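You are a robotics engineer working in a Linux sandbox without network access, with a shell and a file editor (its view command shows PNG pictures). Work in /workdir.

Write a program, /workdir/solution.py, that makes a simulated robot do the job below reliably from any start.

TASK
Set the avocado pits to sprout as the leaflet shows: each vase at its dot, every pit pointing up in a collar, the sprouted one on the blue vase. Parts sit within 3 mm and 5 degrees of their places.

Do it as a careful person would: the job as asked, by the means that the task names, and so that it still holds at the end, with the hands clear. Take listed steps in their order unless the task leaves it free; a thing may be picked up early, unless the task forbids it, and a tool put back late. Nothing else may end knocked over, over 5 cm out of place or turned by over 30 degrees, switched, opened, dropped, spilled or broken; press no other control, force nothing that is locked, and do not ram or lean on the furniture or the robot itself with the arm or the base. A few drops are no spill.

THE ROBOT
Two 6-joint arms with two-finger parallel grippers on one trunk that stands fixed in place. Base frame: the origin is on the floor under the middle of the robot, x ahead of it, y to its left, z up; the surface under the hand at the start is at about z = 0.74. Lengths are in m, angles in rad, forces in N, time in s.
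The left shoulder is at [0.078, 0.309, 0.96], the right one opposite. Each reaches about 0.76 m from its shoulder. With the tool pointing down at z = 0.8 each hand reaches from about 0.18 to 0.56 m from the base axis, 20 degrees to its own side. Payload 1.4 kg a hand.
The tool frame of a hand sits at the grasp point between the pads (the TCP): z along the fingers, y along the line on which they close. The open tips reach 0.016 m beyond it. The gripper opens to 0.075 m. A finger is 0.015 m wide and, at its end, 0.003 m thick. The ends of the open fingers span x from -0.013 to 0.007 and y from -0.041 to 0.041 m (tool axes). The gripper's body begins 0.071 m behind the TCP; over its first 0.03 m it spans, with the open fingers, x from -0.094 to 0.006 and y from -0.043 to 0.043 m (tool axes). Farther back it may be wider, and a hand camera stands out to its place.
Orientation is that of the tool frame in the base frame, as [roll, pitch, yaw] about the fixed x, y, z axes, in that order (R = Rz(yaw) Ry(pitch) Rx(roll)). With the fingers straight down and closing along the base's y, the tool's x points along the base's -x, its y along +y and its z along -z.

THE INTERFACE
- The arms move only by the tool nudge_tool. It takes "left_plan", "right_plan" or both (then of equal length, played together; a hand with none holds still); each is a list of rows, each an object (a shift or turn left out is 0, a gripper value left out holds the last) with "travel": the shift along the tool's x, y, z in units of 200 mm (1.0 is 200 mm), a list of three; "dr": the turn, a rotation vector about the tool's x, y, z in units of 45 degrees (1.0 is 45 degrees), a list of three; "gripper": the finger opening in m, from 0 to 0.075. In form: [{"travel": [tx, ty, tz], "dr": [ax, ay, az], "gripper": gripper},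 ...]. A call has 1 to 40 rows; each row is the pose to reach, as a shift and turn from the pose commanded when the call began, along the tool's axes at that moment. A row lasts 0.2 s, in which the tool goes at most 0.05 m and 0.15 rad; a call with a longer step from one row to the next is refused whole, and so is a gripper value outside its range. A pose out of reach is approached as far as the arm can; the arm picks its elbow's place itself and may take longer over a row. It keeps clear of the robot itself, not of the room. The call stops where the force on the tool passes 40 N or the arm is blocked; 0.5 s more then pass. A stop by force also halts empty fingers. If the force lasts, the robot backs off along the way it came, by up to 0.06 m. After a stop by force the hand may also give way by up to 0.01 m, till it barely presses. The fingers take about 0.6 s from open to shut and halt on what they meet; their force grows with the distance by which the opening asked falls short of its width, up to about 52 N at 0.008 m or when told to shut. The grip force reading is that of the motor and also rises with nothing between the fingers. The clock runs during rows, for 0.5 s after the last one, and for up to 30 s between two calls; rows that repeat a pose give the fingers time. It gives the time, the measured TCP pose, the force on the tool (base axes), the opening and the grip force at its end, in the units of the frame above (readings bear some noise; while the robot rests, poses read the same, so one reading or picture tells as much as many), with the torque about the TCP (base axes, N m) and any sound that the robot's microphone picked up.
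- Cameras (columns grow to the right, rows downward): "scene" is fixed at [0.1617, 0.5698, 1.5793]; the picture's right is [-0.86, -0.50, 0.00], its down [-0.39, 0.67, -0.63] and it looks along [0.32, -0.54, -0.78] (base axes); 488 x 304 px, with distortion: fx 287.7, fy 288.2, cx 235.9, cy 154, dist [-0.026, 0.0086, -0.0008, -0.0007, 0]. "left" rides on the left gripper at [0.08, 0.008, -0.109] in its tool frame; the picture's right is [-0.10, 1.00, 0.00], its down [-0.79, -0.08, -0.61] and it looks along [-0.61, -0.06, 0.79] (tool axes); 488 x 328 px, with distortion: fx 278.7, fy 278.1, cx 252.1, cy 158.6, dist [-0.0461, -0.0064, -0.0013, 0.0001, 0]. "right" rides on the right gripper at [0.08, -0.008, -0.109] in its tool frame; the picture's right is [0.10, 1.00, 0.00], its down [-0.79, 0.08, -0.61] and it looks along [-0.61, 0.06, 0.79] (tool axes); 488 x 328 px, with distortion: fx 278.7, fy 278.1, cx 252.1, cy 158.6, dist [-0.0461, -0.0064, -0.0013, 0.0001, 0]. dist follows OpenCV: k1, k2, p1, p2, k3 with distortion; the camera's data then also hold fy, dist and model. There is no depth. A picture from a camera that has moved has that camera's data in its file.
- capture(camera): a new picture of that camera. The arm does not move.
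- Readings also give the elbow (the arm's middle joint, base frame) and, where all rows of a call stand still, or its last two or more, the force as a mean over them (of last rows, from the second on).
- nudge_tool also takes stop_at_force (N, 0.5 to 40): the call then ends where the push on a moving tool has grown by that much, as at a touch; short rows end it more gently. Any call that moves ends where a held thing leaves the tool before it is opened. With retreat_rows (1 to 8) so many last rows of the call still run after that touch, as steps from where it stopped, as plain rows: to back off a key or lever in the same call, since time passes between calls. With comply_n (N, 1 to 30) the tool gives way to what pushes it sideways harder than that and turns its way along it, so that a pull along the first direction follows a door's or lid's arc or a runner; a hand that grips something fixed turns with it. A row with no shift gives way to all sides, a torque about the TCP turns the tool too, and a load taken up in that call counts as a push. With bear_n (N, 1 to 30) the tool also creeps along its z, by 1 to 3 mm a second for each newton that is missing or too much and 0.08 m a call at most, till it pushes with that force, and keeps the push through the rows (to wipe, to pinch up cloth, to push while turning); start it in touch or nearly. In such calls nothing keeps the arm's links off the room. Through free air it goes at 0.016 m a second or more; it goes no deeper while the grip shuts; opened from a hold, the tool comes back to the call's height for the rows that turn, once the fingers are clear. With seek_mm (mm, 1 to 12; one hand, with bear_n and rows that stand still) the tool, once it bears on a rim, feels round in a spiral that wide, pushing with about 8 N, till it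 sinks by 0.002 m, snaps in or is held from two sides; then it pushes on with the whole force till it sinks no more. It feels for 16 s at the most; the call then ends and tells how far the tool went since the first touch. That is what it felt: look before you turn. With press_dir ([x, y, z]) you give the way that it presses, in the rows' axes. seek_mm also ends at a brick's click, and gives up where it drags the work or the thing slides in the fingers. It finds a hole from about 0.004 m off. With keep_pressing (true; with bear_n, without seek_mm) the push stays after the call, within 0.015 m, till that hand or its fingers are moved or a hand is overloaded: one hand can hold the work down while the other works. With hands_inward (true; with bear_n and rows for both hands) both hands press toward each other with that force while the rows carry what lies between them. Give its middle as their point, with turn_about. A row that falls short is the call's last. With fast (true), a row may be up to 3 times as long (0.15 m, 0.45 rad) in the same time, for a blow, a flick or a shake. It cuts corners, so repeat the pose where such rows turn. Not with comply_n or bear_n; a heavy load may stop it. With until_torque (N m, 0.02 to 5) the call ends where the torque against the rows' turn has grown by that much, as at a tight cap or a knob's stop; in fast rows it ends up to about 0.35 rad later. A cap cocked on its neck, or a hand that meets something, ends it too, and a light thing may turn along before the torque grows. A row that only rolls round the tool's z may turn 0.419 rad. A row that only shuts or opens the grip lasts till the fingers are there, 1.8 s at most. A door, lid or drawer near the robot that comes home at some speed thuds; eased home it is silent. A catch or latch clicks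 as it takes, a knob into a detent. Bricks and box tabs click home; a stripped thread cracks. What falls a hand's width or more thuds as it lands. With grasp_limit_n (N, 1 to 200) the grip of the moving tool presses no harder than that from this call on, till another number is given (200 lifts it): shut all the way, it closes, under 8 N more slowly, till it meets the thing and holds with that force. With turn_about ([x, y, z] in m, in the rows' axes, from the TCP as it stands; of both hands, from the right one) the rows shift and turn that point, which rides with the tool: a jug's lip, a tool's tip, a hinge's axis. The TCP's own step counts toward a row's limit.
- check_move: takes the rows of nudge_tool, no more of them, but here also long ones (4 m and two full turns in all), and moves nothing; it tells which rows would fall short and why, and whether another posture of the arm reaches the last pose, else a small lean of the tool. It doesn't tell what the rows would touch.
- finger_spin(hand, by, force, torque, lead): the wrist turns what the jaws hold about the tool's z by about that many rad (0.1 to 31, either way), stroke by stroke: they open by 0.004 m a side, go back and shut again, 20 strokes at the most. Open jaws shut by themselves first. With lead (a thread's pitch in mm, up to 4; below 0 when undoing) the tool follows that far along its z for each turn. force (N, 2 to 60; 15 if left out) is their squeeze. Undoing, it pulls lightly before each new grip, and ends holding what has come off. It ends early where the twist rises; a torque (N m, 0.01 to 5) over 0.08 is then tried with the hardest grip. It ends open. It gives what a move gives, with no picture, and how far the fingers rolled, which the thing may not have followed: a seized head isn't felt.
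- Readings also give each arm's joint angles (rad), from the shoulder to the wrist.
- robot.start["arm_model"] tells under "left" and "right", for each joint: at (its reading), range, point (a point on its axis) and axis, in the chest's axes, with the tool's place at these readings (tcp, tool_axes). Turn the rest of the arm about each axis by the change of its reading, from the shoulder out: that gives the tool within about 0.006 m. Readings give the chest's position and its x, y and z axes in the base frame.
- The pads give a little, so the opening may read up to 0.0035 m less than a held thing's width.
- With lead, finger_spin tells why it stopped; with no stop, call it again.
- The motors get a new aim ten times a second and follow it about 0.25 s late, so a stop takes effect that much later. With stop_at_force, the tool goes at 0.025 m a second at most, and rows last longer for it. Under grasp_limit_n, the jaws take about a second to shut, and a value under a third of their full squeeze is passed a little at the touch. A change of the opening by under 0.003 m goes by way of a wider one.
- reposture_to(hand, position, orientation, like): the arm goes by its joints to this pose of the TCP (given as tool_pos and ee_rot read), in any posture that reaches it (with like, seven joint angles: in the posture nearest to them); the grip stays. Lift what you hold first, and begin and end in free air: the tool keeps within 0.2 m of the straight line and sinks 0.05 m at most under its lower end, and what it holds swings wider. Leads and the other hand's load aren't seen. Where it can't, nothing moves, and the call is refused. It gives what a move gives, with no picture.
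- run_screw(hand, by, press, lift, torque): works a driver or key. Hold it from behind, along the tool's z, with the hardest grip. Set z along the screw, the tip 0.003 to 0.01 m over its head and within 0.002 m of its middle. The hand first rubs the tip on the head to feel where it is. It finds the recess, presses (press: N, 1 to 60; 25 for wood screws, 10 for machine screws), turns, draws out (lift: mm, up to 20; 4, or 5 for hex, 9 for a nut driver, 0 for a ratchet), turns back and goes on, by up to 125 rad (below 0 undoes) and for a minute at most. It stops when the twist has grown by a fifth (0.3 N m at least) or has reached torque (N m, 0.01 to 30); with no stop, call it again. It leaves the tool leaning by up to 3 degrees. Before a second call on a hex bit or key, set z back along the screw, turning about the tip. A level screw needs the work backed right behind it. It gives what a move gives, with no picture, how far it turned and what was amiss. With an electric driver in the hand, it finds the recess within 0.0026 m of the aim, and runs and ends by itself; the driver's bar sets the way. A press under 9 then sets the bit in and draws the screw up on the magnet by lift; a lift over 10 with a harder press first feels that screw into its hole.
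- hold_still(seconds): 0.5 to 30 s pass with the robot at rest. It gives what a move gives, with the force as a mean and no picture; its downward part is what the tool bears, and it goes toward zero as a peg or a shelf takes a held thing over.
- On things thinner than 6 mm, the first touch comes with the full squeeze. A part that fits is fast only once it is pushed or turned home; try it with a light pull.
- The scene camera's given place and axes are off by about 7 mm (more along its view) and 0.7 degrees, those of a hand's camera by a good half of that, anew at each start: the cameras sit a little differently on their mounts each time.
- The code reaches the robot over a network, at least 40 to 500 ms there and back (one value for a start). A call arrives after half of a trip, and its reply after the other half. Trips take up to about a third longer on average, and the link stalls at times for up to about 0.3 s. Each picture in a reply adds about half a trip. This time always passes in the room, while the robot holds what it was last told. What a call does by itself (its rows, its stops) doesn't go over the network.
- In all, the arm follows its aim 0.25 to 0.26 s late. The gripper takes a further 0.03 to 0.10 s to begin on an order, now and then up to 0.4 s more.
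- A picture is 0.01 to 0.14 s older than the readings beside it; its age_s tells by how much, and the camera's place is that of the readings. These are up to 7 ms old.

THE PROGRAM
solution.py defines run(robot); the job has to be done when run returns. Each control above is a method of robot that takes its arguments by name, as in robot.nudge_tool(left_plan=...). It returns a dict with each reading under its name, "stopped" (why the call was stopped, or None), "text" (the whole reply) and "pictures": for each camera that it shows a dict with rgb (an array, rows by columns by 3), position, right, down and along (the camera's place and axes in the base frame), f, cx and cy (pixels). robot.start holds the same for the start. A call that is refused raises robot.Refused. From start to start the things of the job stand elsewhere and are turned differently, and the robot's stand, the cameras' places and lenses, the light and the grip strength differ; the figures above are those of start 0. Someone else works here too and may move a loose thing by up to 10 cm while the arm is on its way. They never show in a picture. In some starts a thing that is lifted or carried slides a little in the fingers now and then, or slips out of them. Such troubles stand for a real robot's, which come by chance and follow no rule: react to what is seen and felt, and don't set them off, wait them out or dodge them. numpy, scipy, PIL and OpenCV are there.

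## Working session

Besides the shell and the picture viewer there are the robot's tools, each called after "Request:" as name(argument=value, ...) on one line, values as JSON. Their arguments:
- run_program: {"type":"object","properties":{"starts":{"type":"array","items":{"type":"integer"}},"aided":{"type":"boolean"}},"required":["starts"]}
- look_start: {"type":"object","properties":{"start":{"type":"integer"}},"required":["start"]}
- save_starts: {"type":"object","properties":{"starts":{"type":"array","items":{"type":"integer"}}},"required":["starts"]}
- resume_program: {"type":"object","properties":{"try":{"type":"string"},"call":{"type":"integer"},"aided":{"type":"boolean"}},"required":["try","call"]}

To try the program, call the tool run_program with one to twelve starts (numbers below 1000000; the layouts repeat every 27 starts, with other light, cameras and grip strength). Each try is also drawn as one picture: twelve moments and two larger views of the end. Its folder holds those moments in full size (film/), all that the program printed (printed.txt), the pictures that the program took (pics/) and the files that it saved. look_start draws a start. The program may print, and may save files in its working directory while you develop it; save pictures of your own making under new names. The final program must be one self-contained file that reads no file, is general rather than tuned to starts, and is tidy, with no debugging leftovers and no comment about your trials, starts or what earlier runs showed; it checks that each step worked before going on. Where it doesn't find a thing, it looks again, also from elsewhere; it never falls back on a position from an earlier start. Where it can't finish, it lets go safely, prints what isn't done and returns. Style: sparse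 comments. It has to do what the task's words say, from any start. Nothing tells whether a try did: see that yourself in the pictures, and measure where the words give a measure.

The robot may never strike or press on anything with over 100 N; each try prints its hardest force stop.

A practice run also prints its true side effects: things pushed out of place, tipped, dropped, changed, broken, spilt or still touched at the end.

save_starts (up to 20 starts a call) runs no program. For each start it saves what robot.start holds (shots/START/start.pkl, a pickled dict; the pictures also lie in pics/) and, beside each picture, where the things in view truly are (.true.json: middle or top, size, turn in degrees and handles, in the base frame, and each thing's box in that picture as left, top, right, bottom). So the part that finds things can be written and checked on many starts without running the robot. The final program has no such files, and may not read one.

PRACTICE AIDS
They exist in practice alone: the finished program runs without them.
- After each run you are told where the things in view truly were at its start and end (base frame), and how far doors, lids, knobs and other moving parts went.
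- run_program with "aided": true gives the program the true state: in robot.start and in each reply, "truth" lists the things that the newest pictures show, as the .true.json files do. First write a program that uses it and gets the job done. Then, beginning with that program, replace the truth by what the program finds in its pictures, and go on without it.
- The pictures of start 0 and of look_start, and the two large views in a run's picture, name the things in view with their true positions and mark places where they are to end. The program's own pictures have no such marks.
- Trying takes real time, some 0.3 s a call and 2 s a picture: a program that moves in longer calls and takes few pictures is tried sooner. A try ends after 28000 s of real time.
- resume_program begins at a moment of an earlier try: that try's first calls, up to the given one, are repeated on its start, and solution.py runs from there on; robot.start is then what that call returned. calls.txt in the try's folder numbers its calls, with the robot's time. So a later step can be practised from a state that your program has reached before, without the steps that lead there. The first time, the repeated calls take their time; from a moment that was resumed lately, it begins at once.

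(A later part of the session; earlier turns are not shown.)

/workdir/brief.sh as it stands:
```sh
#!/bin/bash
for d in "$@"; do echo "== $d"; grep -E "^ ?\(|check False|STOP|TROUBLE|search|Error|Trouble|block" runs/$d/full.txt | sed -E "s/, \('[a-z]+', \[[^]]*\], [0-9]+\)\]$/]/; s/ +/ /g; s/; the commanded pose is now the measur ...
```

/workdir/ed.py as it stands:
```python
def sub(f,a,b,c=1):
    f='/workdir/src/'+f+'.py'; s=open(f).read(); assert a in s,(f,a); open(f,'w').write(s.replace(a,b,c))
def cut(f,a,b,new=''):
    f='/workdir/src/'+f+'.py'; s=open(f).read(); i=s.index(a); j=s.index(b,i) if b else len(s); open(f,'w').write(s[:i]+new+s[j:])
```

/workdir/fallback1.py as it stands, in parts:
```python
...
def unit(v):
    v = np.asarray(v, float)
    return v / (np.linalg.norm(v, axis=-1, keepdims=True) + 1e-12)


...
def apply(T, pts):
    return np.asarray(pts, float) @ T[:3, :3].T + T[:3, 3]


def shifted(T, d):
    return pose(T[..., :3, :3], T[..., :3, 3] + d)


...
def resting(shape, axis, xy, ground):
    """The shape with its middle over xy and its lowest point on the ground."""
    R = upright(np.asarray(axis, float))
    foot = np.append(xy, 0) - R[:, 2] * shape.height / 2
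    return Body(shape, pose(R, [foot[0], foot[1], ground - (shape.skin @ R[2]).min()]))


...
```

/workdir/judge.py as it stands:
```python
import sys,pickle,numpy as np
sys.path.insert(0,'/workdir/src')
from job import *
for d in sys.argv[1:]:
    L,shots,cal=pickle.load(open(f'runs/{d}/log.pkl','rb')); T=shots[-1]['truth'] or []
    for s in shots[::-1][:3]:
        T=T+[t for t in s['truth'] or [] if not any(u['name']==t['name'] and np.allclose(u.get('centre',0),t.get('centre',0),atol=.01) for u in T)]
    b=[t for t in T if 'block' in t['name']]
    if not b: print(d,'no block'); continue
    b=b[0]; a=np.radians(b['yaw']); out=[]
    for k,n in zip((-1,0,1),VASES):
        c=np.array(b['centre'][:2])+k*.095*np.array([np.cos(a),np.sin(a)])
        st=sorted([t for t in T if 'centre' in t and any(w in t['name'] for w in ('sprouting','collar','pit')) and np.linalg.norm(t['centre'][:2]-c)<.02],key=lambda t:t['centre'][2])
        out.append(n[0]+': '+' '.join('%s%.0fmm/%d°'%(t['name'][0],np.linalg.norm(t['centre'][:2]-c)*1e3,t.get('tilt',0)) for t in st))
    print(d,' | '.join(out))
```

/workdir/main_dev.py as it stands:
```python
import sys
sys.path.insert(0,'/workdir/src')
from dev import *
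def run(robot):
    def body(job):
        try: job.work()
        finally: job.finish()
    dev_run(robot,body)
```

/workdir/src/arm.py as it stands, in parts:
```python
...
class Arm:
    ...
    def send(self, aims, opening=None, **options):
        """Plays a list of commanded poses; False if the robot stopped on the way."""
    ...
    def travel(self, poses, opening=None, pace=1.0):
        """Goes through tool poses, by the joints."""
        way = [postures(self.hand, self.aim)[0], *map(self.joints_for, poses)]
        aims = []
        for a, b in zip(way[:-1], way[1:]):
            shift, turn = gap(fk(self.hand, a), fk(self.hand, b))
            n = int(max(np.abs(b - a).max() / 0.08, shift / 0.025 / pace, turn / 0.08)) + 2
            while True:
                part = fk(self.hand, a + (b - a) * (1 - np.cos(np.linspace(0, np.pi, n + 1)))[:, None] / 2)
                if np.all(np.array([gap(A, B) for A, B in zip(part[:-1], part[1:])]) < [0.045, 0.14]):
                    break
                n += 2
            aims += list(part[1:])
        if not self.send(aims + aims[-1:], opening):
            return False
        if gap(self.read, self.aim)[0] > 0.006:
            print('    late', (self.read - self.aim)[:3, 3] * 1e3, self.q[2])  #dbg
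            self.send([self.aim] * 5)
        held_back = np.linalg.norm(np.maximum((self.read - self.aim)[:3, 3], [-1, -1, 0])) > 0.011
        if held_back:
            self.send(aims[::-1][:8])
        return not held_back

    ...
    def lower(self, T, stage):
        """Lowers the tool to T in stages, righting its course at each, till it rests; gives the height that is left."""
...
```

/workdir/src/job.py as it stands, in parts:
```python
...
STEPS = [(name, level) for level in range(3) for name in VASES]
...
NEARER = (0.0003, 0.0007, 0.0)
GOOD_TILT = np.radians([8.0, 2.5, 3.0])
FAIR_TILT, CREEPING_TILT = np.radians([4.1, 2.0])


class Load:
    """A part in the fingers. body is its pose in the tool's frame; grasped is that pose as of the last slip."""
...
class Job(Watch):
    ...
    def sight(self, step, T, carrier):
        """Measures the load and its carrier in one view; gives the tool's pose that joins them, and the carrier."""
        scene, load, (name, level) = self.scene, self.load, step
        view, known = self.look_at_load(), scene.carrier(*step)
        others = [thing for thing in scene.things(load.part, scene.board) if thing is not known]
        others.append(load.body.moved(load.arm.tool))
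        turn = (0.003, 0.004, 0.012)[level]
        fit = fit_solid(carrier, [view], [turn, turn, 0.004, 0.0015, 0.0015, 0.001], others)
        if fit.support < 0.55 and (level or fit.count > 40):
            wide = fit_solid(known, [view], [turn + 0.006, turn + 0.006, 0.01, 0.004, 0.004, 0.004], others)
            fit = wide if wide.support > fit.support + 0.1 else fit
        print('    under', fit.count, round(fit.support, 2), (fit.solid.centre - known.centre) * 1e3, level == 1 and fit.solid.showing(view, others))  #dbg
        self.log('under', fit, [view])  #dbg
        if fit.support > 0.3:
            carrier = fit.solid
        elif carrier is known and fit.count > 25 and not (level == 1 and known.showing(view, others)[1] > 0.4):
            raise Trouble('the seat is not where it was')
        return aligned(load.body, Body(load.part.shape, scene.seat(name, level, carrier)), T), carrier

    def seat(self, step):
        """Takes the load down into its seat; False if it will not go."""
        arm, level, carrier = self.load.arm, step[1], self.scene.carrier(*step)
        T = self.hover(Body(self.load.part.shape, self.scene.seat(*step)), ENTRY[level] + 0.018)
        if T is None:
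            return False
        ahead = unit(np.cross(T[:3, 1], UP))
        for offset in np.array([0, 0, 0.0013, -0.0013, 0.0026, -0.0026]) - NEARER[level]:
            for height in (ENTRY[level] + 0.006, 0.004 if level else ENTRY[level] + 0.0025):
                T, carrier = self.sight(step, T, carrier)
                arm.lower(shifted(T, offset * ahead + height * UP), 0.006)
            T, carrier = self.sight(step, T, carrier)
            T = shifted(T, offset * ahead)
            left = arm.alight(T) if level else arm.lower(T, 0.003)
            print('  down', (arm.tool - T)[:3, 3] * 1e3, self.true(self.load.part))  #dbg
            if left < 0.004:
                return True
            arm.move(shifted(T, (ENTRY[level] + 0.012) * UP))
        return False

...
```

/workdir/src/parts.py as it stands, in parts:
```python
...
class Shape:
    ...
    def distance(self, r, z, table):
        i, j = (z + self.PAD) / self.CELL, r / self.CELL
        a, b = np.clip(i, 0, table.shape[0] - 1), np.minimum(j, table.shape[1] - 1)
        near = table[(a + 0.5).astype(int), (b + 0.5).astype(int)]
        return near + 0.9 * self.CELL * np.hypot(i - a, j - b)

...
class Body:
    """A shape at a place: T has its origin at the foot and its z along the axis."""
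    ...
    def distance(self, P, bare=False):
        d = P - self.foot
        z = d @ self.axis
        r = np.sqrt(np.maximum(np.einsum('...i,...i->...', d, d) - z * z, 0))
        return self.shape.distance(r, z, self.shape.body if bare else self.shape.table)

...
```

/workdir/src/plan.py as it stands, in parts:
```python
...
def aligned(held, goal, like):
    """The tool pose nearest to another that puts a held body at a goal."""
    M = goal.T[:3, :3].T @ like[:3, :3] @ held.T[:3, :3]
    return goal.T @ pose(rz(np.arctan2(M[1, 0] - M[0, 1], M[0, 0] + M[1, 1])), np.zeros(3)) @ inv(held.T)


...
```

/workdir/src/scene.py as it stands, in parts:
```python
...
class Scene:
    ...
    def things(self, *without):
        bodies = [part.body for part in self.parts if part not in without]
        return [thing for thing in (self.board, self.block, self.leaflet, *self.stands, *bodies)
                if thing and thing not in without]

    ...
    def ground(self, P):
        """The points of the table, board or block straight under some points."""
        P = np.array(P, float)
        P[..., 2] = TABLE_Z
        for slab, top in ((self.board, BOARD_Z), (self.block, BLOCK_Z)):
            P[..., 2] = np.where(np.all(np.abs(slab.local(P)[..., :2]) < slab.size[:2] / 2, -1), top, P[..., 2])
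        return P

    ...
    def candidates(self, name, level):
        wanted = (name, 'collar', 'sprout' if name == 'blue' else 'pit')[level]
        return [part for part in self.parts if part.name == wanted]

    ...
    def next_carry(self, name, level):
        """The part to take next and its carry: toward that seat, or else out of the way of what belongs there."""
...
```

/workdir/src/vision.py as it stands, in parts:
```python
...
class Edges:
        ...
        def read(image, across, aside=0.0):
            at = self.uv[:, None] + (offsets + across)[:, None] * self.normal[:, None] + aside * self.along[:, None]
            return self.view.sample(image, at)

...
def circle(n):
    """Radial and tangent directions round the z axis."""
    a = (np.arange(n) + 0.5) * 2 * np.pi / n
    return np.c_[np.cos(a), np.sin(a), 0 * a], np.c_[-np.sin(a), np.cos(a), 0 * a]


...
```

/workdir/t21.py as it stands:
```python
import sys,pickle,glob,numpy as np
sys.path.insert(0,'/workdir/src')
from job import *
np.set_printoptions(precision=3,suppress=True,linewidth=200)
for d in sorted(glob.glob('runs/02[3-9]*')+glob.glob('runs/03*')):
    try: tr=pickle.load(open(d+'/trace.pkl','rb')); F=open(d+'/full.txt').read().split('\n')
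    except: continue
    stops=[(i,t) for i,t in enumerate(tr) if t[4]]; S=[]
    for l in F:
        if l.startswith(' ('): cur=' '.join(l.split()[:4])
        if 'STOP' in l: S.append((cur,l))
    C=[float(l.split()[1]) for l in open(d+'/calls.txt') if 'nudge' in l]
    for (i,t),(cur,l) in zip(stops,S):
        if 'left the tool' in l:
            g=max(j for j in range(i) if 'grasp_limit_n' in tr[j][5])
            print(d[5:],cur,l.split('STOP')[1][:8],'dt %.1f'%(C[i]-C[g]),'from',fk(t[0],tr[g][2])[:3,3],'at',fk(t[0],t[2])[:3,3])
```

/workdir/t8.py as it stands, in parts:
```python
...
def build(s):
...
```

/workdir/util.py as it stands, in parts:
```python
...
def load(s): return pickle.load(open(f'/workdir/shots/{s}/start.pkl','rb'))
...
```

```bash
cd /workdir; cp main_dev.py solution.py; cat > e2.py <<'E'
from ed import *
sub('arm',"""            self.send(aims[::-1][:8])
""","""            self.send(aims[::-1][:8] + aims[::-1][:8][-1:] * 4)
            self.aim = self.read if gap(self.read, self.aim)[0] > 0.009 else self.aim
""")
sub('job',"""        ahead = unit(np.cross(T[:3, 1], UP))
        for offset in np.array([0, 0, 0.0013, -0.0013, 0.0026, -0.0026]) - NEARER[level]:
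""","""        ahead, part = unit(np.cross(T[:3, 1], UP)), self.load.part
        for attempt in range(5):
            forward, aside = PROBES[part.misses % len(PROBES)] * (0.0013 if level else 0.002) * (attempt > 0)
            part.misses += attempt > 0
            offset = (forward - NEARER[level]) * ahead + aside * np.cross(UP, ahead)
""")
sub('job',"arm.lower(shifted(T, offset * ahead + height * UP), 0.006)","arm.lower(shifted(T, offset + height * UP), 0.006)")
sub('job',"T = shifted(T, offset * ahead)","T = shifted(T, offset)")
sub('job',"FAIR_TILT, CREEPING_TILT = np.radians([4.1, 2.0])\n","""FAIR_TILT, CREEPING_TILT = np.radians([4.1, 2.0])
# The steps, forward and aside, by which the aim is varied while a part does not go in.
PROBES = np.array([(1, 0), (-1, 0), (0, 1), (0, -1), (2, 0), (1, 1), (1, -1), (-2, 0), (-1, 1), (-1, -1)])
""")
sub('job',"""        if fit.support < 0.55 and (level or fit.count > 40):
""","""        if not level and fit.count < 35:
            return aligned(load.body, Body(load.part.shape, scene.seat(name, level, carrier)), T), carrier
        if fit.support < 0.55:
""")
E
python e2.py; grep -n "def sight" -A22 src/job.py; grep -h "under" runs/02[89]*/full.txt | awk '{for(i=1;i<=NF;i++) if($i=="under") print int($(i+1)/10)*10}' | sort -n | uniq -c | head -20
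```

```text
165:    def sight(self, step, T, carrier):
166-        """Measures the load and its carrier in one view; gives the tool's pose that joins them, and the carrier."""
167-        scene, load, (name, level) = self.scene, self.load, step
168-        view, known = self.look_at_load(), scene.carrier(*step)
169-        others = [thing for thing in scene.things(load.part, scene.board) if thing is not known]
170-        others.append(load.body.moved(load.arm.tool))
171-        turn = (0.003, 0.004, 0.012)[level]
172-        fit = fit_solid(carrier, [view], [turn, turn, 0.004, 0.0015, 0.0015, 0.001], others)
173-        if not level and fit.count < 35:
174-            return aligned(load.body, Body(load.part.shape, scene.seat(name, level, carrier)), T), carrier
175-        if fit.support < 0.55:
176-            wide = fit_solid(known, [view], [turn + 0.006, turn + 0.006, 0.01, 0.004, 0.004, 0.004], others)
177-            fit = wide if wide.support > fit.support + 0.1 else fit
178-        print('    under', fit.count, round(fit.support, 2), (fit.solid.centre - known.centre) * 1e3, level == 1 and fit.solid.showing(view, others))  #dbg
179-        self.log('under', fit, [view])  #dbg
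180-        if fit.support > 0.3:
181-            carrier = fit.solid
182-        elif carrier is known and fit.count > 25 and not (level == 1 and known.showing(view, others)[1] > 0.4):
183-            raise Trouble('the seat is not where it was')
184-        return aligned(load.body, Body(load.part.shape, scene.seat(name, level, carrier)), T), carrier
185-
186-    def seat(self, step):
187-        """Takes the load down into its seat; False if it will not go."""
     47 0
    157 10
     53 20
     54 30
     29 40
     18 50
     58 60
     59 70
     95 80
    111 90
     67 100
     28 110
     24 120
     45 130
     52 140
     22 150
     18 160
     15 170
      5 180
```

```bash
cd /workdir; cat > t27.py <<'E'
import sys,pickle,re,glob,numpy as np
sys.path.insert(0,'/workdir/src')
from job import *
np.set_printoptions(precision=1,suppress=True,linewidth=200)
H=dict(orange=.07,green=.09,blue=.11)
D=[]
for d in sys.argv[1:]:
    L,shots,cal=pickle.load(open(f'{d}/log.pkl','rb')); lastpick=None
    cnt={int(m[3]):(int(m[1]),float(m[2])) for m in re.finditer(r'under (\d+) ([\d.]+)[^\n]*\n\[(\d+)\]',open(f'{d}/full.txt').read())}
    for i,l in enumerate(L):
        if l['tag'].startswith('track') and l['tag'][6:] in H and L[min(i+1,len(L)-1)]['tag']=='in hand': lastpick=i; name=l['tag'][6:]; n=0
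        if l['tag']=='under' and lastpick and L[i-1]['tag']=='in hand' and abs(l['T'][2,3]-.767)<.012 and i in cnt:
            n+=1
            if n>3: continue
            tr={t['name'].split()[0]:t for t in l['truth'] if 'centre' in t}
            if name not in tr or 'stone' not in tr: continue
            v=Body(SHAPES[name],L[i-1]['T']); b=tr['stone']; a=np.radians(b['yaw'])
            ah=unit((v.centre-l['C'][:3,3])*[1,1,0]); F=np.array([ah,np.cross(UP,ah),UP])
            socks=[np.array(b['centre'])+k*.095*np.array([np.cos(a),np.sin(a),0]) for k in(-1,0,1)]
            ts=min(socks,key=lambda s:np.linalg.norm((s-v.centre)[:2])); ev=F@(v.centre-tr[name]['centre'])*1e3
            K=[t[2] for t in l['things'] if t[0]=='Block'][0]; r=[]
            for B in (l['T'],K):
                es=min([apply(B,[k*.095,0,0]) for k in(-1,0,1)],key=lambda s:np.linalg.norm((s-v.centre)[:2])); r+=list((ev-F@(es-ts)*1e3)[:2])
            D.append([cnt[i][0],n,H[name]*1e3,*r])
D=np.array(D)
for lo,hi in((0,12),(12,20),(20,35),(35,60),(60,300)):
    k=(D[:,0]>=lo)&(D[:,0]<hi); print(lo,hi,k.sum(),'h',D[k,2].mean().round(),'mean',D[k,3:].mean(0),'mad',np.median(np.abs(D[k,3:]-np.median(D[k,3:],0)),0)*1.48,'sd',D[k,3:].std(0))
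E
OMP_NUM_THREADS=1 python t27.py runs/028* runs/029*
```

```text
0 12 32 h 110.0 mean [ 0.2  0.1 -0.   0.1] mad [1.6 0.9 1.4 1. ] sd [1.6 1.  1.2 1.1]
12 20 23 h 110.0 mean [ 0.6 -3.5  0.9 -0.1] mad [2.9 1.  1.5 0.9] sd [2.6 5.1 1.2 0.9]
20 35 18 h 110.0 mean [ 3.  -0.1  2.4 -1.2] mad [1.3 0.4 1.2 0.9] sd [0.9 0.4 0.9 1.1]
35 60 25 h 88.0 mean [ 1.6  0.   0.5 -0.9] mad [2.7 0.5 3.2 0.9] sd [2.  0.4 2.4 1. ]
60 300 112 h 85.0 mean [ 1.3 -0.1  0.2 -0.2] mad [2.  0.4 2.  0.8] sd [1.7 0.4 2.  1.1]
```

```bash
cd /workdir; cat > e3.py <<'E'
from ed import *
sub('job',"""        if not level and fit.count < 35:
            return aligned(load.body, Body(load.part.shape, scene.seat(name, level, carrier)), T), carrier
        if fit.support < 0.55:
""","""        if fit.support < 0.55 and (level or fit.count > 40):
""")
sub('job',"        if fit.support > 0.3:\n            carrier","        if fit.support > 0.3 and (level or fit.count > 20):\n            carrier")
E
python e3.py
cat > t28.py <<'E'
from t8 import *
def fall(sc,p,rng,near):
    for _ in range(200):
        c=near+rng.normal(0,.08,3); c[0]=max(c[0],.24); g=sc.ground(c)
        if g[2]>BOARD_Z or np.ptp(sc.ground(c+.02*circle(8)[0])[:,2])>0: continue
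        tilt=100 if p.name=='sprout' else rng.choice([96,99,104,108])
        b=resting(p.shape,rz(rng.uniform(0,6.28))@ry(np.radians(tilt))@UP,c[:2],g[2]); P=apply(b.T,b.shape.skin)
        if min(t.distance(P).min() for t in sc.things(p,sc.board)+TRUNK)>.0 and c[0]<.72: p.body=b; return
def sim(s,rng):
    sc=build(s); out=[]; which=rng.choice([6,7,8])
    for k,step in enumerate(STEPS):
        p=[q for q in sc.candidates(*step) if not q.sound][0]
        if k<which: p.body=Body(p.shape,sc.seat(*step)); p.sound=True; continue
        if k==6: [setattr(q,'body',None) for q in sc.candidates(*step) if q is not p]
        fall(sc,p,rng,p.body.centre+np.array([0,rng.uniform(0,.15),0])); out.append('%s %s'%(p.name,p.body.centre.round(2)))
        for n in range(6):
            plan=sc.next_carry(*step)
            if not plan: return out+['FAIL']
            q,c=plan; direct=np.allclose(c.landing.T,sc.seat(*step)); out.append('%s%s>%d %.1f'%(q.name[0],c.hand[0].upper(),np.degrees(c.landing.tilt),c.cost))
            if direct: return out
            q.body=c.landing; q.sound=None
            if q.body.tilt>1: q.body=resting(q.shape,rz(rng.normal(0,.1))@q.body.axis,q.body.centre[:2]+rng.normal(0,.003,2),sc.ground(q.body.centre)[2])
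        return out+['LOOP']
for i in range(int(sys.argv[1]),int(sys.argv[2])):
    t=time.time(); print(i,' | '.join(sim(i%27,np.random.default_rng(i))),'%.0fs'%(time.time()-t),flush=True)
E
export OMP_NUM_THREADS=1; (timeout 550 python t28.py 0 45 > v/t28a.txt 2>&1 &) ; timeout 550 python t8.py 0 > v/t8a.txt 2>&1; cat v/t8a.txt v/t28a.txt
```

```text
    route 0.018 4
0 b0:bL>90 5.1 | g1:cR 6.0 | g2:pR 5.4 | b2:sR>0 12.4 | b2:sL 8.3 7s
1  3s
2 b2:sR>0 6.6 3s
    route 0.018 4
    route 0.02 5
    route 0.018 4
3 b0:bL>89 7.4 9s
    route 0.018 4
4  3s
    route 0.018 4
    route 0.018 4
5 b1:cR 4.8 4s
    route 0.018 4
    route 0.018 4
6 b0:bL>90 5.3 8s
    route 0.018 4
7 b0:bL>89 7.1 7s
    route 0.018 4
8 b0:bL>89 5.9 | b2:sL 4.9 8s
9  3s
    route 0.018 4
10 b1:cR 4.4 | g2:pR>0 4.9 4s
    route 0.018 4
11  3s
    route 0.018 4
12  3s
    route 0.018 4
    route 0.018 4
13 b2:sR 5.5 3s
14  3s
    route 0.02 5
15 b0:bL>90 7.6 8s
    route 0.02 5
16 b0:bL>90 4.8 7s
17  4s
    route 0.018 4
18  5s
    route 0.02 5
    route 0.018 4
    route 0.018 4
19 o0:oL 5.1 6s
20 g0:gL>90 4.9 | g2:pR>0 4.9 8s
    route 0.018 4
21  5s
22 b2:sR>0 6.6 3s
23  3s
24 b0:bL>90 14.9 | b2:sR>0 6.6 9s
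    route 0.018 4
25 g0:gL>89 4.9 8s
    route 0.018 4
26 b0:bL>90 7.3 8s
0 sprout [ 0.47 -0.23  0.78] | sR>0 13.3 2s
1 pit [ 0.45 -0.11  0.77] | pR>0 7.9 | pR>0 0.9 2s
2 sprout [ 0.56 -0.32  0.76] | sR>0 10.3 | sL>0 2.4 2s
3 sprout [ 0.64 -0.17  0.78] | sR>0 7.9 2s
4 sprout [ 0.56 -0.07  0.78] | sR>0 8.6 | sR>0 2.4 2s
5 sprout [ 0.56 -0.22  0.78] | sR>100 13.4 | sR>0 7.5 3s
6 pit [ 0.24 -0.12  0.76] | pL>107 18.0 | pR>0 13.9 4s
7 sprout [ 0.58 -0.15  0.78] | sR>100 10.6 | sL>0 6.0 4s
8 sprout [0.5  0.01 0.78] | sL>0 6.0 2s
9 pit [ 0.3  -0.11  0.76] | pR>0 14.1 2s
10 sprout [ 0.54 -0.11  0.78] | sL>99 13.9 | sR>0 8.2 | sR>0 3.7 4s
11 pit [ 0.49 -0.1   0.77] | pR>108 17.7 | pL>0 8.7 4s
12 pit [ 0.35 -0.07  0.76] | pR>0 14.1 2s
13 sprout [0.69 0.06 0.78] | sL>100 25.2 | sL>0 10.3 2s
14 pit [ 0.4  -0.45  0.76] | pR>107 18.3 | pR>0 13.8 3s
15 sprout [0.65 0.03 0.78] | sL>100 21.0 | sR>0 6.5 3s
16 pit [ 0.41 -0.1   0.77] | pL>108 12.1 | pR>0 7.3 4s
17 sprout [ 0.56 -0.24  0.78] | sR>0 7.0 2s
18 sprout [ 0.65 -0.07  0.78] | sR>99 14.6 | sR>0 7.4 4s
19 pit [ 0.47 -0.07  0.77] | pR>0 10.2 | pR>0 3.5 2s
20 sprout [ 0.53 -0.16  0.78] | sR>0 10.0 | sR>0 3.6 2s
21 pit [ 0.46 -0.1   0.77] | pL>107 12.6 | pL>0 6.9 3s
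22 sprout [ 0.5  -0.18  0.78] | sR>99 14.2 | sL>0 8.8 | sL>0 2.4 4s
23 pit [ 0.52 -0.26  0.76] | pR>0 14.3 1s
24 pit [ 0.35 -0.16  0.76] | pL>0 9.3 2s
25 pit [ 0.4  -0.39  0.76] | pR>0 10.2 | pR>0 1.1 1s
26 sprout [ 0.64 -0.21  0.78] | sR>0 6.3 2s
27 pit [ 0.47 -0.31  0.77] | pR>0 13.9 1s
28 pit [ 0.41 -0.06  0.77] | pL>0 11.0 | pL>0 0.9 2s
29 sprout [ 0.58 -0.11  0.78] | sR>100 10.3 | sL>0 6.0 3s
30 pit [ 0.45 -0.05  0.77] | pL>0 7.4 2s
31 pit [ 0.51 -0.13  0.77] | pR>0 13.1 | pR>0 3.0 2s
32 sprout [ 0.51 -0.04  0.78] | sR>99 11.3 | sR>0 6.8 4s
33 sprout [ 0.65 -0.08  0.78] | sR>100 15.6 | sR>0 6.5 4s
34 pit [ 0.48 -0.09  0.77] | FAIL 1s
35 pit [ 0.62 -0.05  0.77] | pR>107 14.2 | pL>0 9.7 3s
36 pit [ 0.41 -0.17  0.77] | pR>0 5.7 | pR>0 0.9 2s
37 pit [ 0.42 -0.07  0.77] | pL>0 7.3 2s
38 pit [ 0.54 -0.07  0.77] | pR>108 17.8 | pL>0 8.7 3s
39 sprout [0.64 0.07 0.78] | FAIL 1s
40 pit [ 0.51 -0.08  0.77] | pR>0 13.9 2s
41 pit [ 0.44 -0.05  0.77] | pL>0 8.8 2s
42 pit [ 0.46 -0.09  0.77] | pR>0 14.0 2s
43 pit [ 0.39 -0.27  0.77] | pL>108 12.4 | pR>0 7.2 4s
44 sprout [ 0.63 -0.03  0.78] | FAIL 0s
```

Request:
run_program(starts=[17,18,22,25,24,16], aided=true)

```text
start 17: the program ran to its end; ended at 664 s after 397 calls; force stops 0; side effects: none; picture: runs/032_start17/film.png
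truly, at the start (base frame, m): stone vase block middle [0.555, 0.05, 0.767], turned -90.0 degrees; orange sprouting vase middle [0.528, 0.3, 0.787], turned 58.0 degrees; white pit collar middle [0.357, 0.147, 0.759], turned 155.0 degrees; plain avocado pit middle [0.445, -0.16, 0.781], turned -90.0 degrees; green sprouting vase middle [0.447, 0.284, 0.797], turned 66.0 degrees; white pit collar middle [0.414, 0.007, 0.765], turned 7.0 degrees; plain avocado pit middle [0.525, -0.225, 0.781], turned -90.0 degrees; blue sprouting vase middle [0.587, 0.404, 0.795], turned -166.0 degrees; white pit collar middle [0.34, -0.021, 0.753], turned 83.0 degrees; sprouted avocado pit middle [0.606, -0.16, 0.801], turned -90.0 degrees; red tape gun middle [0.374, 0.719, 0.769], turned 10.0 degrees
truly, at the end (base frame, m): stone vase block middle [0.555, 0.05, 0.767], turned -90.0 degrees; orange sprouting vase middle [0.555, 0.146, 0.799], turned 38.0 degrees; white pit collar middle [0.556, -0.043, 0.877], turned -179.0 degrees; plain avocado pit middle [0.556, 0.146, 0.858], turned -58.0 degrees; green sprouting vase middle [0.554, 0.051, 0.809], turned 41.0 degrees; white pit collar middle [0.556, 0.146, 0.837], turned 30.0 degrees; plain avocado pit middle [0.554, 0.05, 0.878], turned -64.0 degrees; blue sprouting vase middle [0.555, -0.044, 0.819], turned 162.0 degrees; white pit collar middle [0.554, 0.05, 0.857], turned 79.0 degrees; sprouted avocado pit middle [0.556, -0.043, 0.919], turned -74.0 degrees; red tape gun middle [0.374, 0.719, 0.769], turned 10.0 degrees
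cpu 28 pics 100 done 111111111 trouble 1 [123]    track sprout [(93, 0.75, 0.75, 0.5)] [ 0.27 -0.14

start 18: the program ran to its end; ended at 713 s after 345 calls; force stops 0; side effects: none; picture: runs/032_start18/film.png
truly, at the start (base frame, m): stone vase block middle [0.555, 0.05, 0.767], turned -90.0 degrees; orange sprouting vase middle [0.51, 0.261, 0.787], turned -39.0 degrees; white pit collar middle [0.345, 0.186, 0.753], turned -145.0 degrees; plain avocado pit middle [0.445, -0.16, 0.781], turned -90.0 degrees; green sprouting vase middle [0.43, 0.206, 0.797], turned 153.0 degrees; white pit collar middle [0.411, 0.088, 0.765], turned 23.0 degrees; plain avocado pit middle [0.525, -0.225, 0.781], turned -90.0 degrees; blue sprouting vase middle [0.633, 0.371, 0.807], turned -64.0 degrees; white pit collar middle [0.356, -0.072, 0.759], turned 83.0 degrees; sprouted avocado pit middle [0.606, -0.16, 0.801], turned -90.0 degrees; red tape gun middle [0.374, 0.719, 0.769], turned 10.0 degrees
truly, at the end (base frame, m): stone vase block middle [0.555, 0.05, 0.767], turned -90.0 degrees; orange sprouting vase middle [0.555, 0.145, 0.799], turned -49.0 degrees; white pit collar middle [0.554, 0.049, 0.857], turned -143.0 degrees; plain avocado pit middle [0.554, 0.145, 0.858], turned -56.0 degrees; green sprouting vase middle [0.555, 0.05, 0.809], turned 136.0 degrees; white pit collar middle [0.554, 0.145, 0.837], turned 35.0 degrees; plain avocado pit middle [0.554, 0.049, 0.878], turned -65.0 degrees; blue sprouting vase middle [0.556, -0.045, 0.819], turned -95.0 degrees; white pit collar middle [0.556, -0.045, 0.877], turned -162.0 degrees; sprouted avocado pit middle [0.556, -0.045, 0.919], turned -74.0 degrees; red tape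 gun middle [0.374, 0.719, 0.769], turned 10.0 degrees
cpu 26 pics 91 done 111111111 trouble 0 [108]  check True [ 2.19  1.95 57.22] [ 1.24 -0.88  0.12] [(

start 22: the program ran to its end; ended at 621 s after 358 calls; force stops 0; side effects: none; picture: runs/032_start22/film.png
truly, at the start (base frame, m): stone vase block middle [0.612, 0.046, 0.767], turned 79.0 degrees; orange sprouting vase middle [0.494, 0.329, 0.787], turned 42.0 degrees; white pit collar middle [0.356, 0.184, 0.754], turned -166.0 degrees; plain avocado pit middle [0.445, -0.16, 0.781], turned -90.0 degrees; green sprouting vase middle [0.41, 0.3, 0.797], turned -111.0 degrees; white pit collar middle [0.386, 0.012, 0.765], turned -89.0 degrees; plain avocado pit middle [0.525, -0.225, 0.781], turned -90.0 degrees; blue sprouting vase middle [0.612, 0.368, 0.807], turned 128.0 degrees; white pit collar middle [0.384, -0.071, 0.765], turned -140.0 degrees; sprouted avocado pit middle [0.606, -0.16, 0.801], turned -90.0 degrees; red tape gun middle [0.374, 0.719, 0.769], turned 10.0 degrees
truly, at the end (base frame, m): stone vase block middle [0.612, 0.046, 0.767], turned 79.0 degrees; orange sprouting vase middle [0.595, -0.048, 0.799], turned 69.0 degrees; white pit collar middle [0.63, 0.139, 0.877], turned 160.0 degrees; plain avocado pit middle [0.594, -0.048, 0.858], turned -82.0 degrees; green sprouting vase middle [0.611, 0.047, 0.809], turned -105.0 degrees; white pit collar middle [0.594, -0.049, 0.837], turned -102.0 degrees; plain avocado pit middle [0.611, 0.046, 0.878], turned -68.0 degrees; blue sprouting vase middle [0.63, 0.139, 0.819], turned 102.0 degrees; white pit collar middle [0.611, 0.046, 0.857], turned -114.0 degrees; sprouted avocado pit middle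 [0.63, 0.139, 0.919], turned -65.0 degrees; red tape gun middle [0.374, 0.719, 0.769], turned 10.0 degrees
cpu 24 pics 94 done 111111111 trouble 0 [109]    track sprout [(83, 0.83, 0.63, 0.1)] [-0.17  0.36

start 25: the program ran to its end; ended at 1564 s after 758 calls; force stops 0; side effects: none; picture: runs/032_start25/film.png
truly, at the start (base frame, m): stone vase block middle [0.58, 0.058, 0.767], turned -96.0 degrees; orange sprouting vase middle [0.481, 0.328, 0.787], turned -69.0 degrees; white pit collar middle [0.44, 0.057, 0.765], turned 139.0 degrees; plain avocado pit middle [0.445, -0.21, 0.781], turned -90.0 degrees; green sprouting vase middle [0.299, 0.227, 0.764], turned -94.0 degrees; white pit collar middle [0.357, 0.03, 0.754], turned 180.0 degrees; plain avocado pit middle [0.525, -0.275, 0.781], turned -90.0 degrees; blue sprouting vase middle [0.598, 0.324, 0.807], turned 47.0 degrees; white pit collar middle [0.422, -0.059, 0.765], turned 11.0 degrees; sprouted avocado pit middle [0.606, -0.21, 0.801], turned -90.0 degrees; short slate board middle [0.525, 0.0, 0.751], turned -90.0 degrees
truly, at the end (base frame, m): stone vase block middle [0.58, 0.058, 0.767], turned -96.0 degrees; orange sprouting vase middle [0.591, 0.152, 0.799], turned -169.0 degrees; white pit collar middle [0.591, 0.151, 0.837], turned 154.0 degrees; plain avocado pit middle [0.592, 0.151, 0.858], turned -49.0 degrees; green sprouting vase middle [0.58, 0.058, 0.809], turned 127.0 degrees; white pit collar middle [0.57, -0.037, 0.877], turned -173.0 degrees; plain avocado pit middle [0.683, -0.093, 0.766], turned -76.0 degrees; blue sprouting vase middle [0.571, -0.036, 0.819], turned 17.0 degrees; white pit collar middle [0.58, 0.058, 0.857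], turned 36.0 degrees; sprouted avocado pit middle [0.605, -0.21, 0.801], turned -92.0 degrees; red tape gun middle [0.374, 0.669, 0.769], turned 10.0 degrees
cpu 102 pics 261 done 111111100 trouble 14 watch.Trouble: a part could not be seated

start 24: the program ran to its end; ended at 688 s after 392 calls; force stops 0; side effects: none; picture: runs/032_start24/film.png
truly, at the start (base frame, m): stone vase block middle [0.533, 0.102, 0.767], turned 88.0 degrees; orange sprouting vase middle [0.513, 0.324, 0.787], turned 39.0 degrees; white pit collar middle [0.404, 0.113, 0.765], turned 31.0 degrees; plain avocado pit middle [0.445, -0.21, 0.781], turned -90.0 degrees; green sprouting vase middle [0.441, 0.224, 0.797], turned -19.0 degrees; white pit collar middle [0.435, 0.0, 0.765], turned -90.0 degrees; plain avocado pit middle [0.525, -0.275, 0.781], turned -90.0 degrees; blue sprouting vase middle [0.765, 0.235, 0.764], turned -91.0 degrees; white pit collar middle [0.359, -0.021, 0.758], turned -90.0 degrees; sprouted avocado pit middle [0.606, -0.21, 0.801], turned -90.0 degrees; short slate board middle [0.525, 0.0, 0.751], turned -90.0 degrees
truly, at the end (base frame, m): stone vase block middle [0.533, 0.102, 0.767], turned 88.0 degrees; orange sprouting vase middle [0.529, 0.007, 0.799], turned 10.0 degrees; white pit collar middle [0.534, 0.102, 0.857], turned 40.0 degrees; plain avocado pit middle [0.528, 0.008, 0.858], turned -67.0 degrees; green sprouting vase middle [0.533, 0.102, 0.809], turned -30.0 degrees; white pit collar middle [0.528, 0.008, 0.837], turned -80.0 degrees; plain avocado pit middle [0.534, 0.102, 0.878], turned -49.0 degrees; blue sprouting vase middle [0.537, 0.196, 0.819], turned -84.0 degrees; white pit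 collar middle [0.538, 0.196, 0.877], turned -87.0 degrees; sprouted avocado pit middle [0.538, 0.196, 0.919], turned -86.0 degrees; red tape gun middle [0.374, 0.669, 0.769], turned 10.0 degrees
truly, parts that move: brown carton right wall turns from 90 (shut) to 0 (open) degrees: 2 at the start, 2 to 2 on the way, 2 at the end; brown carton back top flap turns from 90 (shut) to 0 (open) degrees: 0 at the start, 0 to 0 on the way, 0 at the end; brown carton right bottom flap turns from 90 (shut) to 0 (open) degrees: -0 at the start, -0 to -0 on the way, -0 at the end; brown carton back wall turns from 90 (shut) to 0 (open) degrees: 178 at the start, 178 to 178 on the way, 178 at the end
cpu 33 pics 97 done 111111111 trouble 0 [114]    track sprout [(88, 0.82, 0.73, 0.8)] [-0.04  0.82

start 16: the program ran to its end; ended at 976 s after 528 calls; force stops 0; side effects: none; picture: runs/032_start16/film.png
truly, at the start (base frame, m): stone vase block middle [0.552, -0.01, 0.767], turned -100.0 degrees; orange sprouting vase middle [0.526, 0.273, 0.787], turned -149.0 degrees; white pit collar middle [0.424, 0.115, 0.765], turned 178.0 degrees; plain avocado pit middle [0.438, -0.204, 0.781], turned -87.0 degrees; green sprouting vase middle [0.376, 0.209, 0.797], turned 107.0 degrees; white pit collar middle [0.318, 0.054, 0.753], turned -106.0 degrees; plain avocado pit middle [0.522, -0.264, 0.781], turned -87.0 degrees; blue sprouting vase middle [0.69, 0.297, 0.791], turned 116.0 degrees; white pit collar middle [0.377, -0.103, 0.765], turned -164.0 degrees; sprouted avocado pit middle [0.598, -0.195, 0.801], turned -87.0 degrees; short slate board middle [0.506, 0.01, 0.751], turned -87.0 degrees
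truly, at the end (base frame, m): stone vase block middle [0.552, -0.01, 0.767], turned -100.0 degrees; orange sprouting vase middle [0.569, 0.084, 0.799], turned -170.0 degrees; white pit collar middle [0.554, -0.01, 0.857], turned 159.0 degrees; plain avocado pit middle [0.554, -0.009, 0.878], turned 172.0 degrees; green sprouting vase middle [0.553, -0.01, 0.809], turned 77.0 degrees; white pit collar middle [0.535, -0.104, 0.877], turned -129.0 degrees; plain avocado pit middle [0.569, 0.084, 0.858], turned -58.0 degrees; blue sprouting vase middle [0.535, -0.105, 0.819], turned 90.0 degrees; white pit collar middle [0.569, 0.084, 0.837], turned -135.0 degrees; sprouted avocado pit middle [0.535, -0.103, 0.919], turned -74.0 degrees; red tape gun middle [0.374, 0.669, 0.769], turned 10.0 degrees
cpu 46 pics 147 done 111111111 trouble 2 [187]  check True [-0.2   2.63 57.24] [1.36 0.38 0.75] [('wh
```

```bash
cd /workdir; export OMP_NUM_THREADS=1; R=$(ls runs | grep ^032); ./brief.sh $R; python judge.py $R; python t15.py runs/032*
```

```text
== 032_start16
 (orange, 0) orange left 0.3 h 0.038 lean 40 t 63
 (green, 0) green right 0.3 h 0.054 lean 40 t 118
 (blue, 0) blue left 4.8 h 0.064 lean 45 stopover t 175
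 (blue, 0) blue left 0.6 h 0.064 lean 34 t 228
 (orange, 1) collar left 0.1 h 0.021 lean 40 t 293
 (green, 1) collar right 0.1 h 0.021 lean 40 t 340
 STOP row 7 (right hand): the held thing left the tool [1.2 0.9 0.3] 0.0259 
 TROUBLE the lift was stopped
 (green, 1) collar right 0.1 h 0.021 lean 40 t 415
 (blue, 1) collar right 0.1 h 0.021 lean 25 t 472
 (orange, 2) pit left 1.0 h 0.021 lean 45 t 513
[106] STOP row 9 (left hand): the held thing left the tool [-2.3 4.5 -0.1] 0.0147 
 TROUBLE the left arm found no free way
 (orange, 2) pit right 1.5 h 0.021 lean 45 t 596
 (green, 2) pit right 12.0 h 0.021 lean 42 stopover t 657
 (green, 2) pit right 7.3 h 0.021 lean 54 t 718
[150] check False [-3.57 2.34 57.14] [ 2.2 0.94 -0.7 ] [(plain, [0.553, -0.01, 0.878], 8)]
 (green, 2) pit left 2.3 h 0.021 lean 44 t 808
 (blue, 2) sprout right 2.4 h 0.021 lean 45 t 882
== 032_start17
 (orange, 0) orange left 0.3 h 0.038 lean 30 t 58
 (green, 0) green left 0.3 h 0.054 lean 40 t 117
 (blue, 0) blue left 0.4 h 0.064 lean 55 t 159
 (orange, 1) collar left 0.1 h 0.021 lean 25 t 207
 (green, 1) collar right 0.1 h 0.021 lean 40 t 262
 (blue, 1) collar right 1.0 h 0.021 lean 15 t 329
[55] STOP row 1 (right hand): the held thing left the tool [-2.3 -3.1 0.7] 0.0289 
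 TROUBLE the right arm found no free way
 (blue, 1) collar right 0.9 h 0.021 lean 30 t 404
 (orange, 2) pit left 0.9 h 0.021 lean 40 t 456
 (green, 2) pit right 1.0 h 0.021 lean 40 t 536
 (blue, 2) sprout right 2.4 h 0.021 lean 45 t 592
== 032_start18
 (orange, 0) orange left 0.3 h 0.038 lean 35 t 88
 (green, 0) green left 0.3 h 0.054 lean 40 t 146
 (blue, 0) blue left 0.4 h 0.064 lean 55 t 205
 (orange, 1) collar left 0.1 h 0.021 lean 25 t 260
 (green, 1) collar right 0.2 h 0.021 lean 45 t 309
 (blue, 1) collar left 1.3 h 0.021 lean 17 t 370
 (orange, 2) pit left 1.0 h 0.021 lean 40 t 444
 (green, 2) pit right 1.0 h 0.021 lean 45 t 507
 (blue, 2) sprout right 2.4 h 0.021 lean 45 t 626
== 032_start22
 (orange, 0) orange left 0.6 h 0.038 lean 45 t 75
 (green, 0) green left 0.3 h 0.054 lean 40 t 128
 (blue, 0) blue left 0.4 h 0.064 lean 55 t 174
 (orange, 1) collar right 0.1 h 0.021 lean 40 t 218
 (green, 1) collar left 0.1 h 0.021 lean 40 t 269
 (blue, 1) collar left 1.0 h 0.021 lean 35 t 327
 (orange, 2) pit right 1.0 h 0.021 lean 40 t 368
 (green, 2) pit right 3.0 h 0.021 lean 50 t 439
 (blue, 2) sprout right 6.6 h 0.021 lean 55 stopover t 493
 (blue, 2) sprout left 2.5 h 0.021 lean 47 t 538
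== 032_start24
 (orange, 0) orange left 0.3 h 0.038 lean 40 t 62
 (green, 0) green left 0.3 h 0.054 lean 40 t 136
 (blue, 0) blue left 19.4 h 0.009 lean 47 stopover t 178
 (blue, 0) blue left 0.7 h 0.064 lean 24 t 224
 (orange, 1) collar left 0.1 h 0.021 lean 40 t 271
 (green, 1) collar left 0.1 h 0.021 lean 25 t 321
 (blue, 1) collar left 0.4 h 0.021 lean 51 t 363
 (orange, 2) pit right 1.0 h 0.021 lean 35 t 414
 (green, 2) pit right 1.1 h 0.021 lean 45 t 483
 (blue, 2) sprout right 6.7 h 0.021 lean 55 stopover t 551
 (blue, 2) sprout left 2.5 h 0.021 lean 44 t 600
== 032_start25
 (orange, 0) orange left 0.3 h 0.038 lean 40 t 107
 STOP row 11 (left hand): the held thing left the tool [ 1.1 0. -0.2] 0.0034 
 TROUBLE the left arm found no free way
 (orange, 0) orange left 4.0 h 0.038 lean 23 t 198
 (green, 0) green left 4.9 h 0.054 lean 20 stopover t 255
 (green, 0) green left 0.5 h 0.054 lean 38 t 297
 (green, 0) green left 0.5 h 0.054 lean 35 t 310
 (blue, 0) blue left 0.4 h 0.064 lean 55 t 371
 (orange, 1) collar left 0.1 h 0.021 lean 25 t 421
 (green, 1) collar left 0.1 h 0.021 lean 40 t 468
 (blue, 1) collar right 0.3 h 0.021 lean 35 t 524
 (orange, 2) pit left 1.0 h 0.021 lean 45 t 587
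 (green, 2) pit right 1.0 h 0.021 lean 45 t 666
 STOP row 7 (right hand): the held thing left the tool [-0.2 0. 1.2] 0.0171 
 TROUBLE the lift was stopped
 (green, 2) pit right 1.1 h 0.021 lean 50 t 753
[144] STOP row 16 (right hand): the held thing left the tool [1.1 0.3 0.2] 0.0153 
 TROUBLE the right arm found no free way
 (green, 2) pit right 14.4 h 0.021 lean 53 stopover t 838
 (green, 2) pit right 1.2 h 0.021 lean 58 t 899
[167] STOP row 32 (right hand): the held thing left the tool [ 0.1 -0.4 0.4] 0.0157 
 TROUBLE the right arm found no free way
 (green, 2) pit right 18.0 h 0.021 lean 41 stopover t 981
[183] STOP row 11 (right hand): the held thing left the tool [1.7 0.7 0. ] 0.0167 
 TROUBLE the right arm found no free way
 search [pit] [ 0.41 -0.3 0.77]
 search [pit] [ 0.56 -0.3 0.77]
 search [pit] [ 0.68 -0.21 0.76]
[197] TROUBLE no way was found to take the part
[213] TROUBLE no way was found to take the part
[229] TROUBLE no way was found to take the part
[245] TROUBLE no way was found to take the part
[261] TROUBLE no way was found to take the part
[277] TROUBLE no way was found to take the part
[293] TROUBLE no way was found to take the part
[309] TROUBLE no way was found to take the part
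 TROUBLE no way was found to take the part
 raise Trouble(a part could not be seated)
watch.Trouble: a part could not be seated
032_start16 o: o1mm/0° w1mm/0° p1mm/1° | g: g1mm/0° w2mm/0° p2mm/3° | b: b2mm/0° w1mm/0° s1mm/2°
032_start17 o: o1mm/0° w1mm/0° p1mm/1° | g: g1mm/0° w1mm/0° p1mm/0° | b: b1mm/0° w2mm/0° s2mm/1°
032_start18 o: o0mm/0° w1mm/0° p1mm/1° | g: g0mm/0° w1mm/0° p1mm/2° | b: b1mm/0° w1mm/0° s1mm/1°
032_start22 o: o1mm/0° w2mm/0° p1mm/2° | g: g1mm/0° w1mm/0° p1mm/1° | b: b0mm/0° w0mm/0° s0mm/1°
032_start24 o: o1mm/0° w2mm/0° p2mm/1° | g: g0mm/0° w1mm/0° p1mm/1° | b: b1mm/0° w2mm/0° s2mm/1°
032_start25 o: o1mm/0° w2mm/0° p3mm/2° | g: g0mm/0° w0mm/0° | b: b1mm/0° w1mm/0°
032_start16 9 o l far [-0.4  9.8  0.4] pick [-0.4  9.8  0.4] vase [-2.2 12.   0.7] block [-1.5 11.5 -0.5] diff -0.7 0.5
032_start16 20 g r far [ 4.8  1.1 -1.2] pick [ 4.8  1.1 -1.2] vase [ 3.9  4.4 -0.3] block [ 8.1  3.8 -0.8] diff -4.2 0.6
032_start16 37 b l far [-6.3  8.6 -0.7] pick [-6.3  8.6 -0.7] vase [-3.6 11.7 -0.5] block [-1.7 11.9 -1.5] diff -1.9 -0.2
032_start17 9 o l far [-9.2  1.3  0.3] pick [-9.2  1.3  0.3] vase [-9.5 -2.2  2.5] block [-9.5 -2.   1.4] diff -0.0 -0.2
032_start17 20 g l far [-9.9  0.8 -0.2] pick [-9.9  0.8 -0.2] vase [-8.  -4.1  3.8] block [-8.1 -3.5  3.1] diff 0.1 -0.7
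032_start17 31 b l far [-9.3  3.2  0.3] pick [-9.3  3.2  0.3] vase [-8.7 -2.2  1.4] block [-9.  -2.1  1.9] diff 0.2 -0.1
032_start18 10 o l far [10.5 -6.1 -0.2] pick [10.5 -6.1 -0.2] vase [10.4 -5.2 -1. ] block [ 9.2 -4.6 -1.6] diff 1.2 -0.5
032_start18 21 g l far [ 9.5 -2.4  0.2] pick [ 9.5 -2.4  0.2] vase [10.6 -0.4 -1.1] block [ 9.8 -1.2 -2. ] diff 0.8 0.8
032_start18 32 b l far [10.8 -7.1 -1. ] pick [10.8 -7.1 -1. ] vase [ 8.6 -2.7 -2.3] block [ 8.7 -3.  -2.1] diff -0.1 0.2
032_start22 10 o l far [-3.1 -2.2  1.1] pick [-3.1 -2.2  1.1] vase [-3.2 -0.3  0.2] block [-2.8 -0.2 -1.4] diff -0.4 -0.1
032_start22 21 g l far [-2.8 -2.3  1.1] pick [-2.8 -2.3  1.1] vase [-2.7  0.4  0.2] block [-4.   0.2 -0.5] diff 1.3 0.2
032_start22 32 b l far [-4.6  3.1 -0.6] pick [-4.6  3.1 -0.6] vase [-3.3 -0.  -1.2] block [-5.2  0.5 -1.5] diff 2.0 -0.6
032_start24 9 o l far [ 2.6  7.4 -1.5] pick [ 2.6  7.4 -1.5] vase [ 2.   9.1 -1.8] block [ 1.2  9.3 -2. ] diff 0.8 -0.2
032_start24 20 g l far [ 3.6  5.6 -1.4] pick [ 3.6  5.6 -1.4] vase [ 1.9  7.8 -1. ] block [ 1.6  7.9 -1.6] diff 0.3 -0.2
032_start24 37 b l far [-1.4  5.8 -1.2] pick [-1.4  5.8 -1.2] vase [ 1.3  7.7 -2.5] block [ 1.9  7.4 -2.7] diff -0.6 0.3
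032_start25 42 o l far [0.1 7.9 0.4] pick [0.1 7.9 0.4] vase [-8.2 -1.2 -0.1] block [-9.9 -0.8 -1.5] diff 1.7 -0.3
032_start25 66 g l far [-3.6 -6.6  9.6] pick [-3.6 -6.6  9.6] vase [-9.9 -3.2  0.4] block [-9.1 -3.3 -1.2] diff -0.9 0.1
032_start25 83 b l far [-10.1   0.6  -0.3] pick [-10.1   0.6  -0.3] vase [-7.  -3.7 -0.2] block [-8.4 -3.6 -1.1] diff 1.4 -0.2
[ 0.1 -0. ] [1.4 0.4]
```

```bash
cd /workdir; export OMP_NUM_THREADS=1; cat src/shapes.py | sed -n 1,175p | grep -n "BOARD_SIZE\|class \|BLOCK_SIZE =\|LEAFLET" | head -20; grep -n -A30 "\[183\]" runs/032_start25/full.txt | cut -c1-200 | tail -24; python t21.py runs/032* 2>&1 | tail -14
```

```text
5:BOARD_SIZE, BLOCK_SIZE = np.array([0.66, 0.30, 0.012]), np.array([0.29, 0.084, 0.03])
7:LEAFLET_SIZE, LEAFLET_LEAN = np.array([0.42, 0.3, 0.006]), np.radians(30)
64:class Box:
100:class Board(Box):
105:        return cls(pose(rz(place[2]), [place[0], place[1], BOARD_Z - BOARD_SIZE[2] / 2]), BOARD_SIZE)
113:class Block(Box):
140:class Leaflet(Box):
144:        R = rz(place[2]) @ rx(LEAFLET_LEAN - np.pi / 2)
145:        centre = np.array([place[0], place[1], TABLE_Z]) + R @ [0, -0.158, -LEAFLET_SIZE[2] / 2]
146:        return cls(pose(R, centre), LEAFLET_SIZE)
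355-   ? pit [0.75 0.32 0.74] (0.02, 0.02, 0.0, 0, False)
356-   search ['pit'] [ 0.41 -0.3   0.77]
357-   ? pit [0.67 0.24 0.75] (0.12, 0.0, 0.0, 1, False)
358-   ? pit [0.75 0.32 0.74] (0.02, 0.01, 0.0, 0, False)
359-   search ['pit'] [ 0.56 -0.3   0.77]
360-   ? pit [0.75 0.32 0.74] (0.02, 0.01, 0.0, 0, False)
361-   ? pit [0.67 0.25 0.74] (0.2, 0.0, 0.0, 1, False)
362-   ? pit [0.69 0.43 0.74] (0.04, 0.0, 0.0, 0, False)
363-   search ['pit'] [ 0.68 -0.21  0.76]
364-   ? pit [0.75 0.32 0.74] (0.02, 0.02, 0.0, 0, False)
365-   ? pit [0.67 0.25 0.74] (0.19, 0.0, 0.0, 1, False)
366-   ? pit [0.69 0.43 0.74] (0.04, 0.0, 0.0, 0, False)
367-   ? pit [ 0.65 -0.1   0.75] (0.64, 0.71, 0.64, 107, False)
368-   leaf 0.1111111119389534
369-   confirm pit [ 0.67 -0.09  0.77] 0.64 [(0.7, 0.86, 0.7, 103), (0.69, 0.82, 0.69, 101)]
370-[196]   confirm pit [ 0.68 -0.09  0.76] 0.64 [(0.72, 0.85, 0.72, 102)]
371-[197]  TROUBLE no way was found to take the part
372-    track pit [(95, 0.76, 0.71, 1.8)] [ 1.18 -1.31  1.15]
373-[198]    track collar [(197, 0.63, 0.72, 0.8)] [1.4  0.32 0.38]
374-[201]    track collar [(211, 0.66, 0.58, 1.2)] [ 0.96 -0.29  0.73]
375-[204]    track pit [(96, 0.72, 0.72, 101.5)] [1.68 0.61 0.2 ]
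376-[207]    track sprout [(108, 0.77, 0.7, 2.3), (106, 0.74, 0.7, 0.5)] [ 0.16  0.48 -0.2 ]
377-[210]   confirm pit [ 0.68 -0.09  0.77] 0.64 [(0.7, 0.83, 0.7, 103), (0.7, 0.85, 0.7, 101)]
378-[213]  TROUBLE no way was found to take the part
028_start13 ('green', 2) pit right  stopped dt 2.5 from [ 0.632 -0.007  0.886] at [ 0.628 -0.009  0.93 ]
028_start14 ('green', 2) pit right  stopped dt 2.3 from [ 0.554 -0.012  0.9  ] at [ 0.555 -0.012  0.946]
029_start15 ('blue', 0) blue left  stopped dt 2.4 from [0.461 0.332 0.784] at [0.461 0.331 0.828]
029_start17 ('green', 2) pit right  stopped dt 2.3 from [ 0.522 -0.226  0.796] at [ 0.522 -0.227  0.839]
029_start17 ('green', 2) pit right  stopped dt 10.2 from [ 0.604 -0.227  0.782] at [ 0.331 -0.012  0.831]
029_start21 ('orange', 1) collar left  stopped dt 2.0 from [0.443 0.128 0.779] at [0.444 0.127 0.822]
029_start25 ('orange', 2) pit left  stopped dt 7.0 from [ 0.438 -0.219  0.806] at [0.579 0.051 1.005]
032_start16 ('green', 1) collar right  stopped dt 2.9 from [0.43  0.111 0.778] at [0.431 0.111 0.823]
032_start16 ('orange', 2) pit left  stopped dt 4.7 from [ 0.434 -0.204  0.799] at [ 0.44  -0.207  0.89 ]
032_start17 ('blue', 1) collar right  stopped dt 3.1 from [0.34  0.158 0.781] at [0.341 0.158 0.824]
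Traceback (most recent call last):
  File "/workdir/t21.py", line 15, in <module>
    g=max(j for j in range(i) if 'grasp_limit_n' in tr[j][5])
ValueError: max() iterable argument is empty
```

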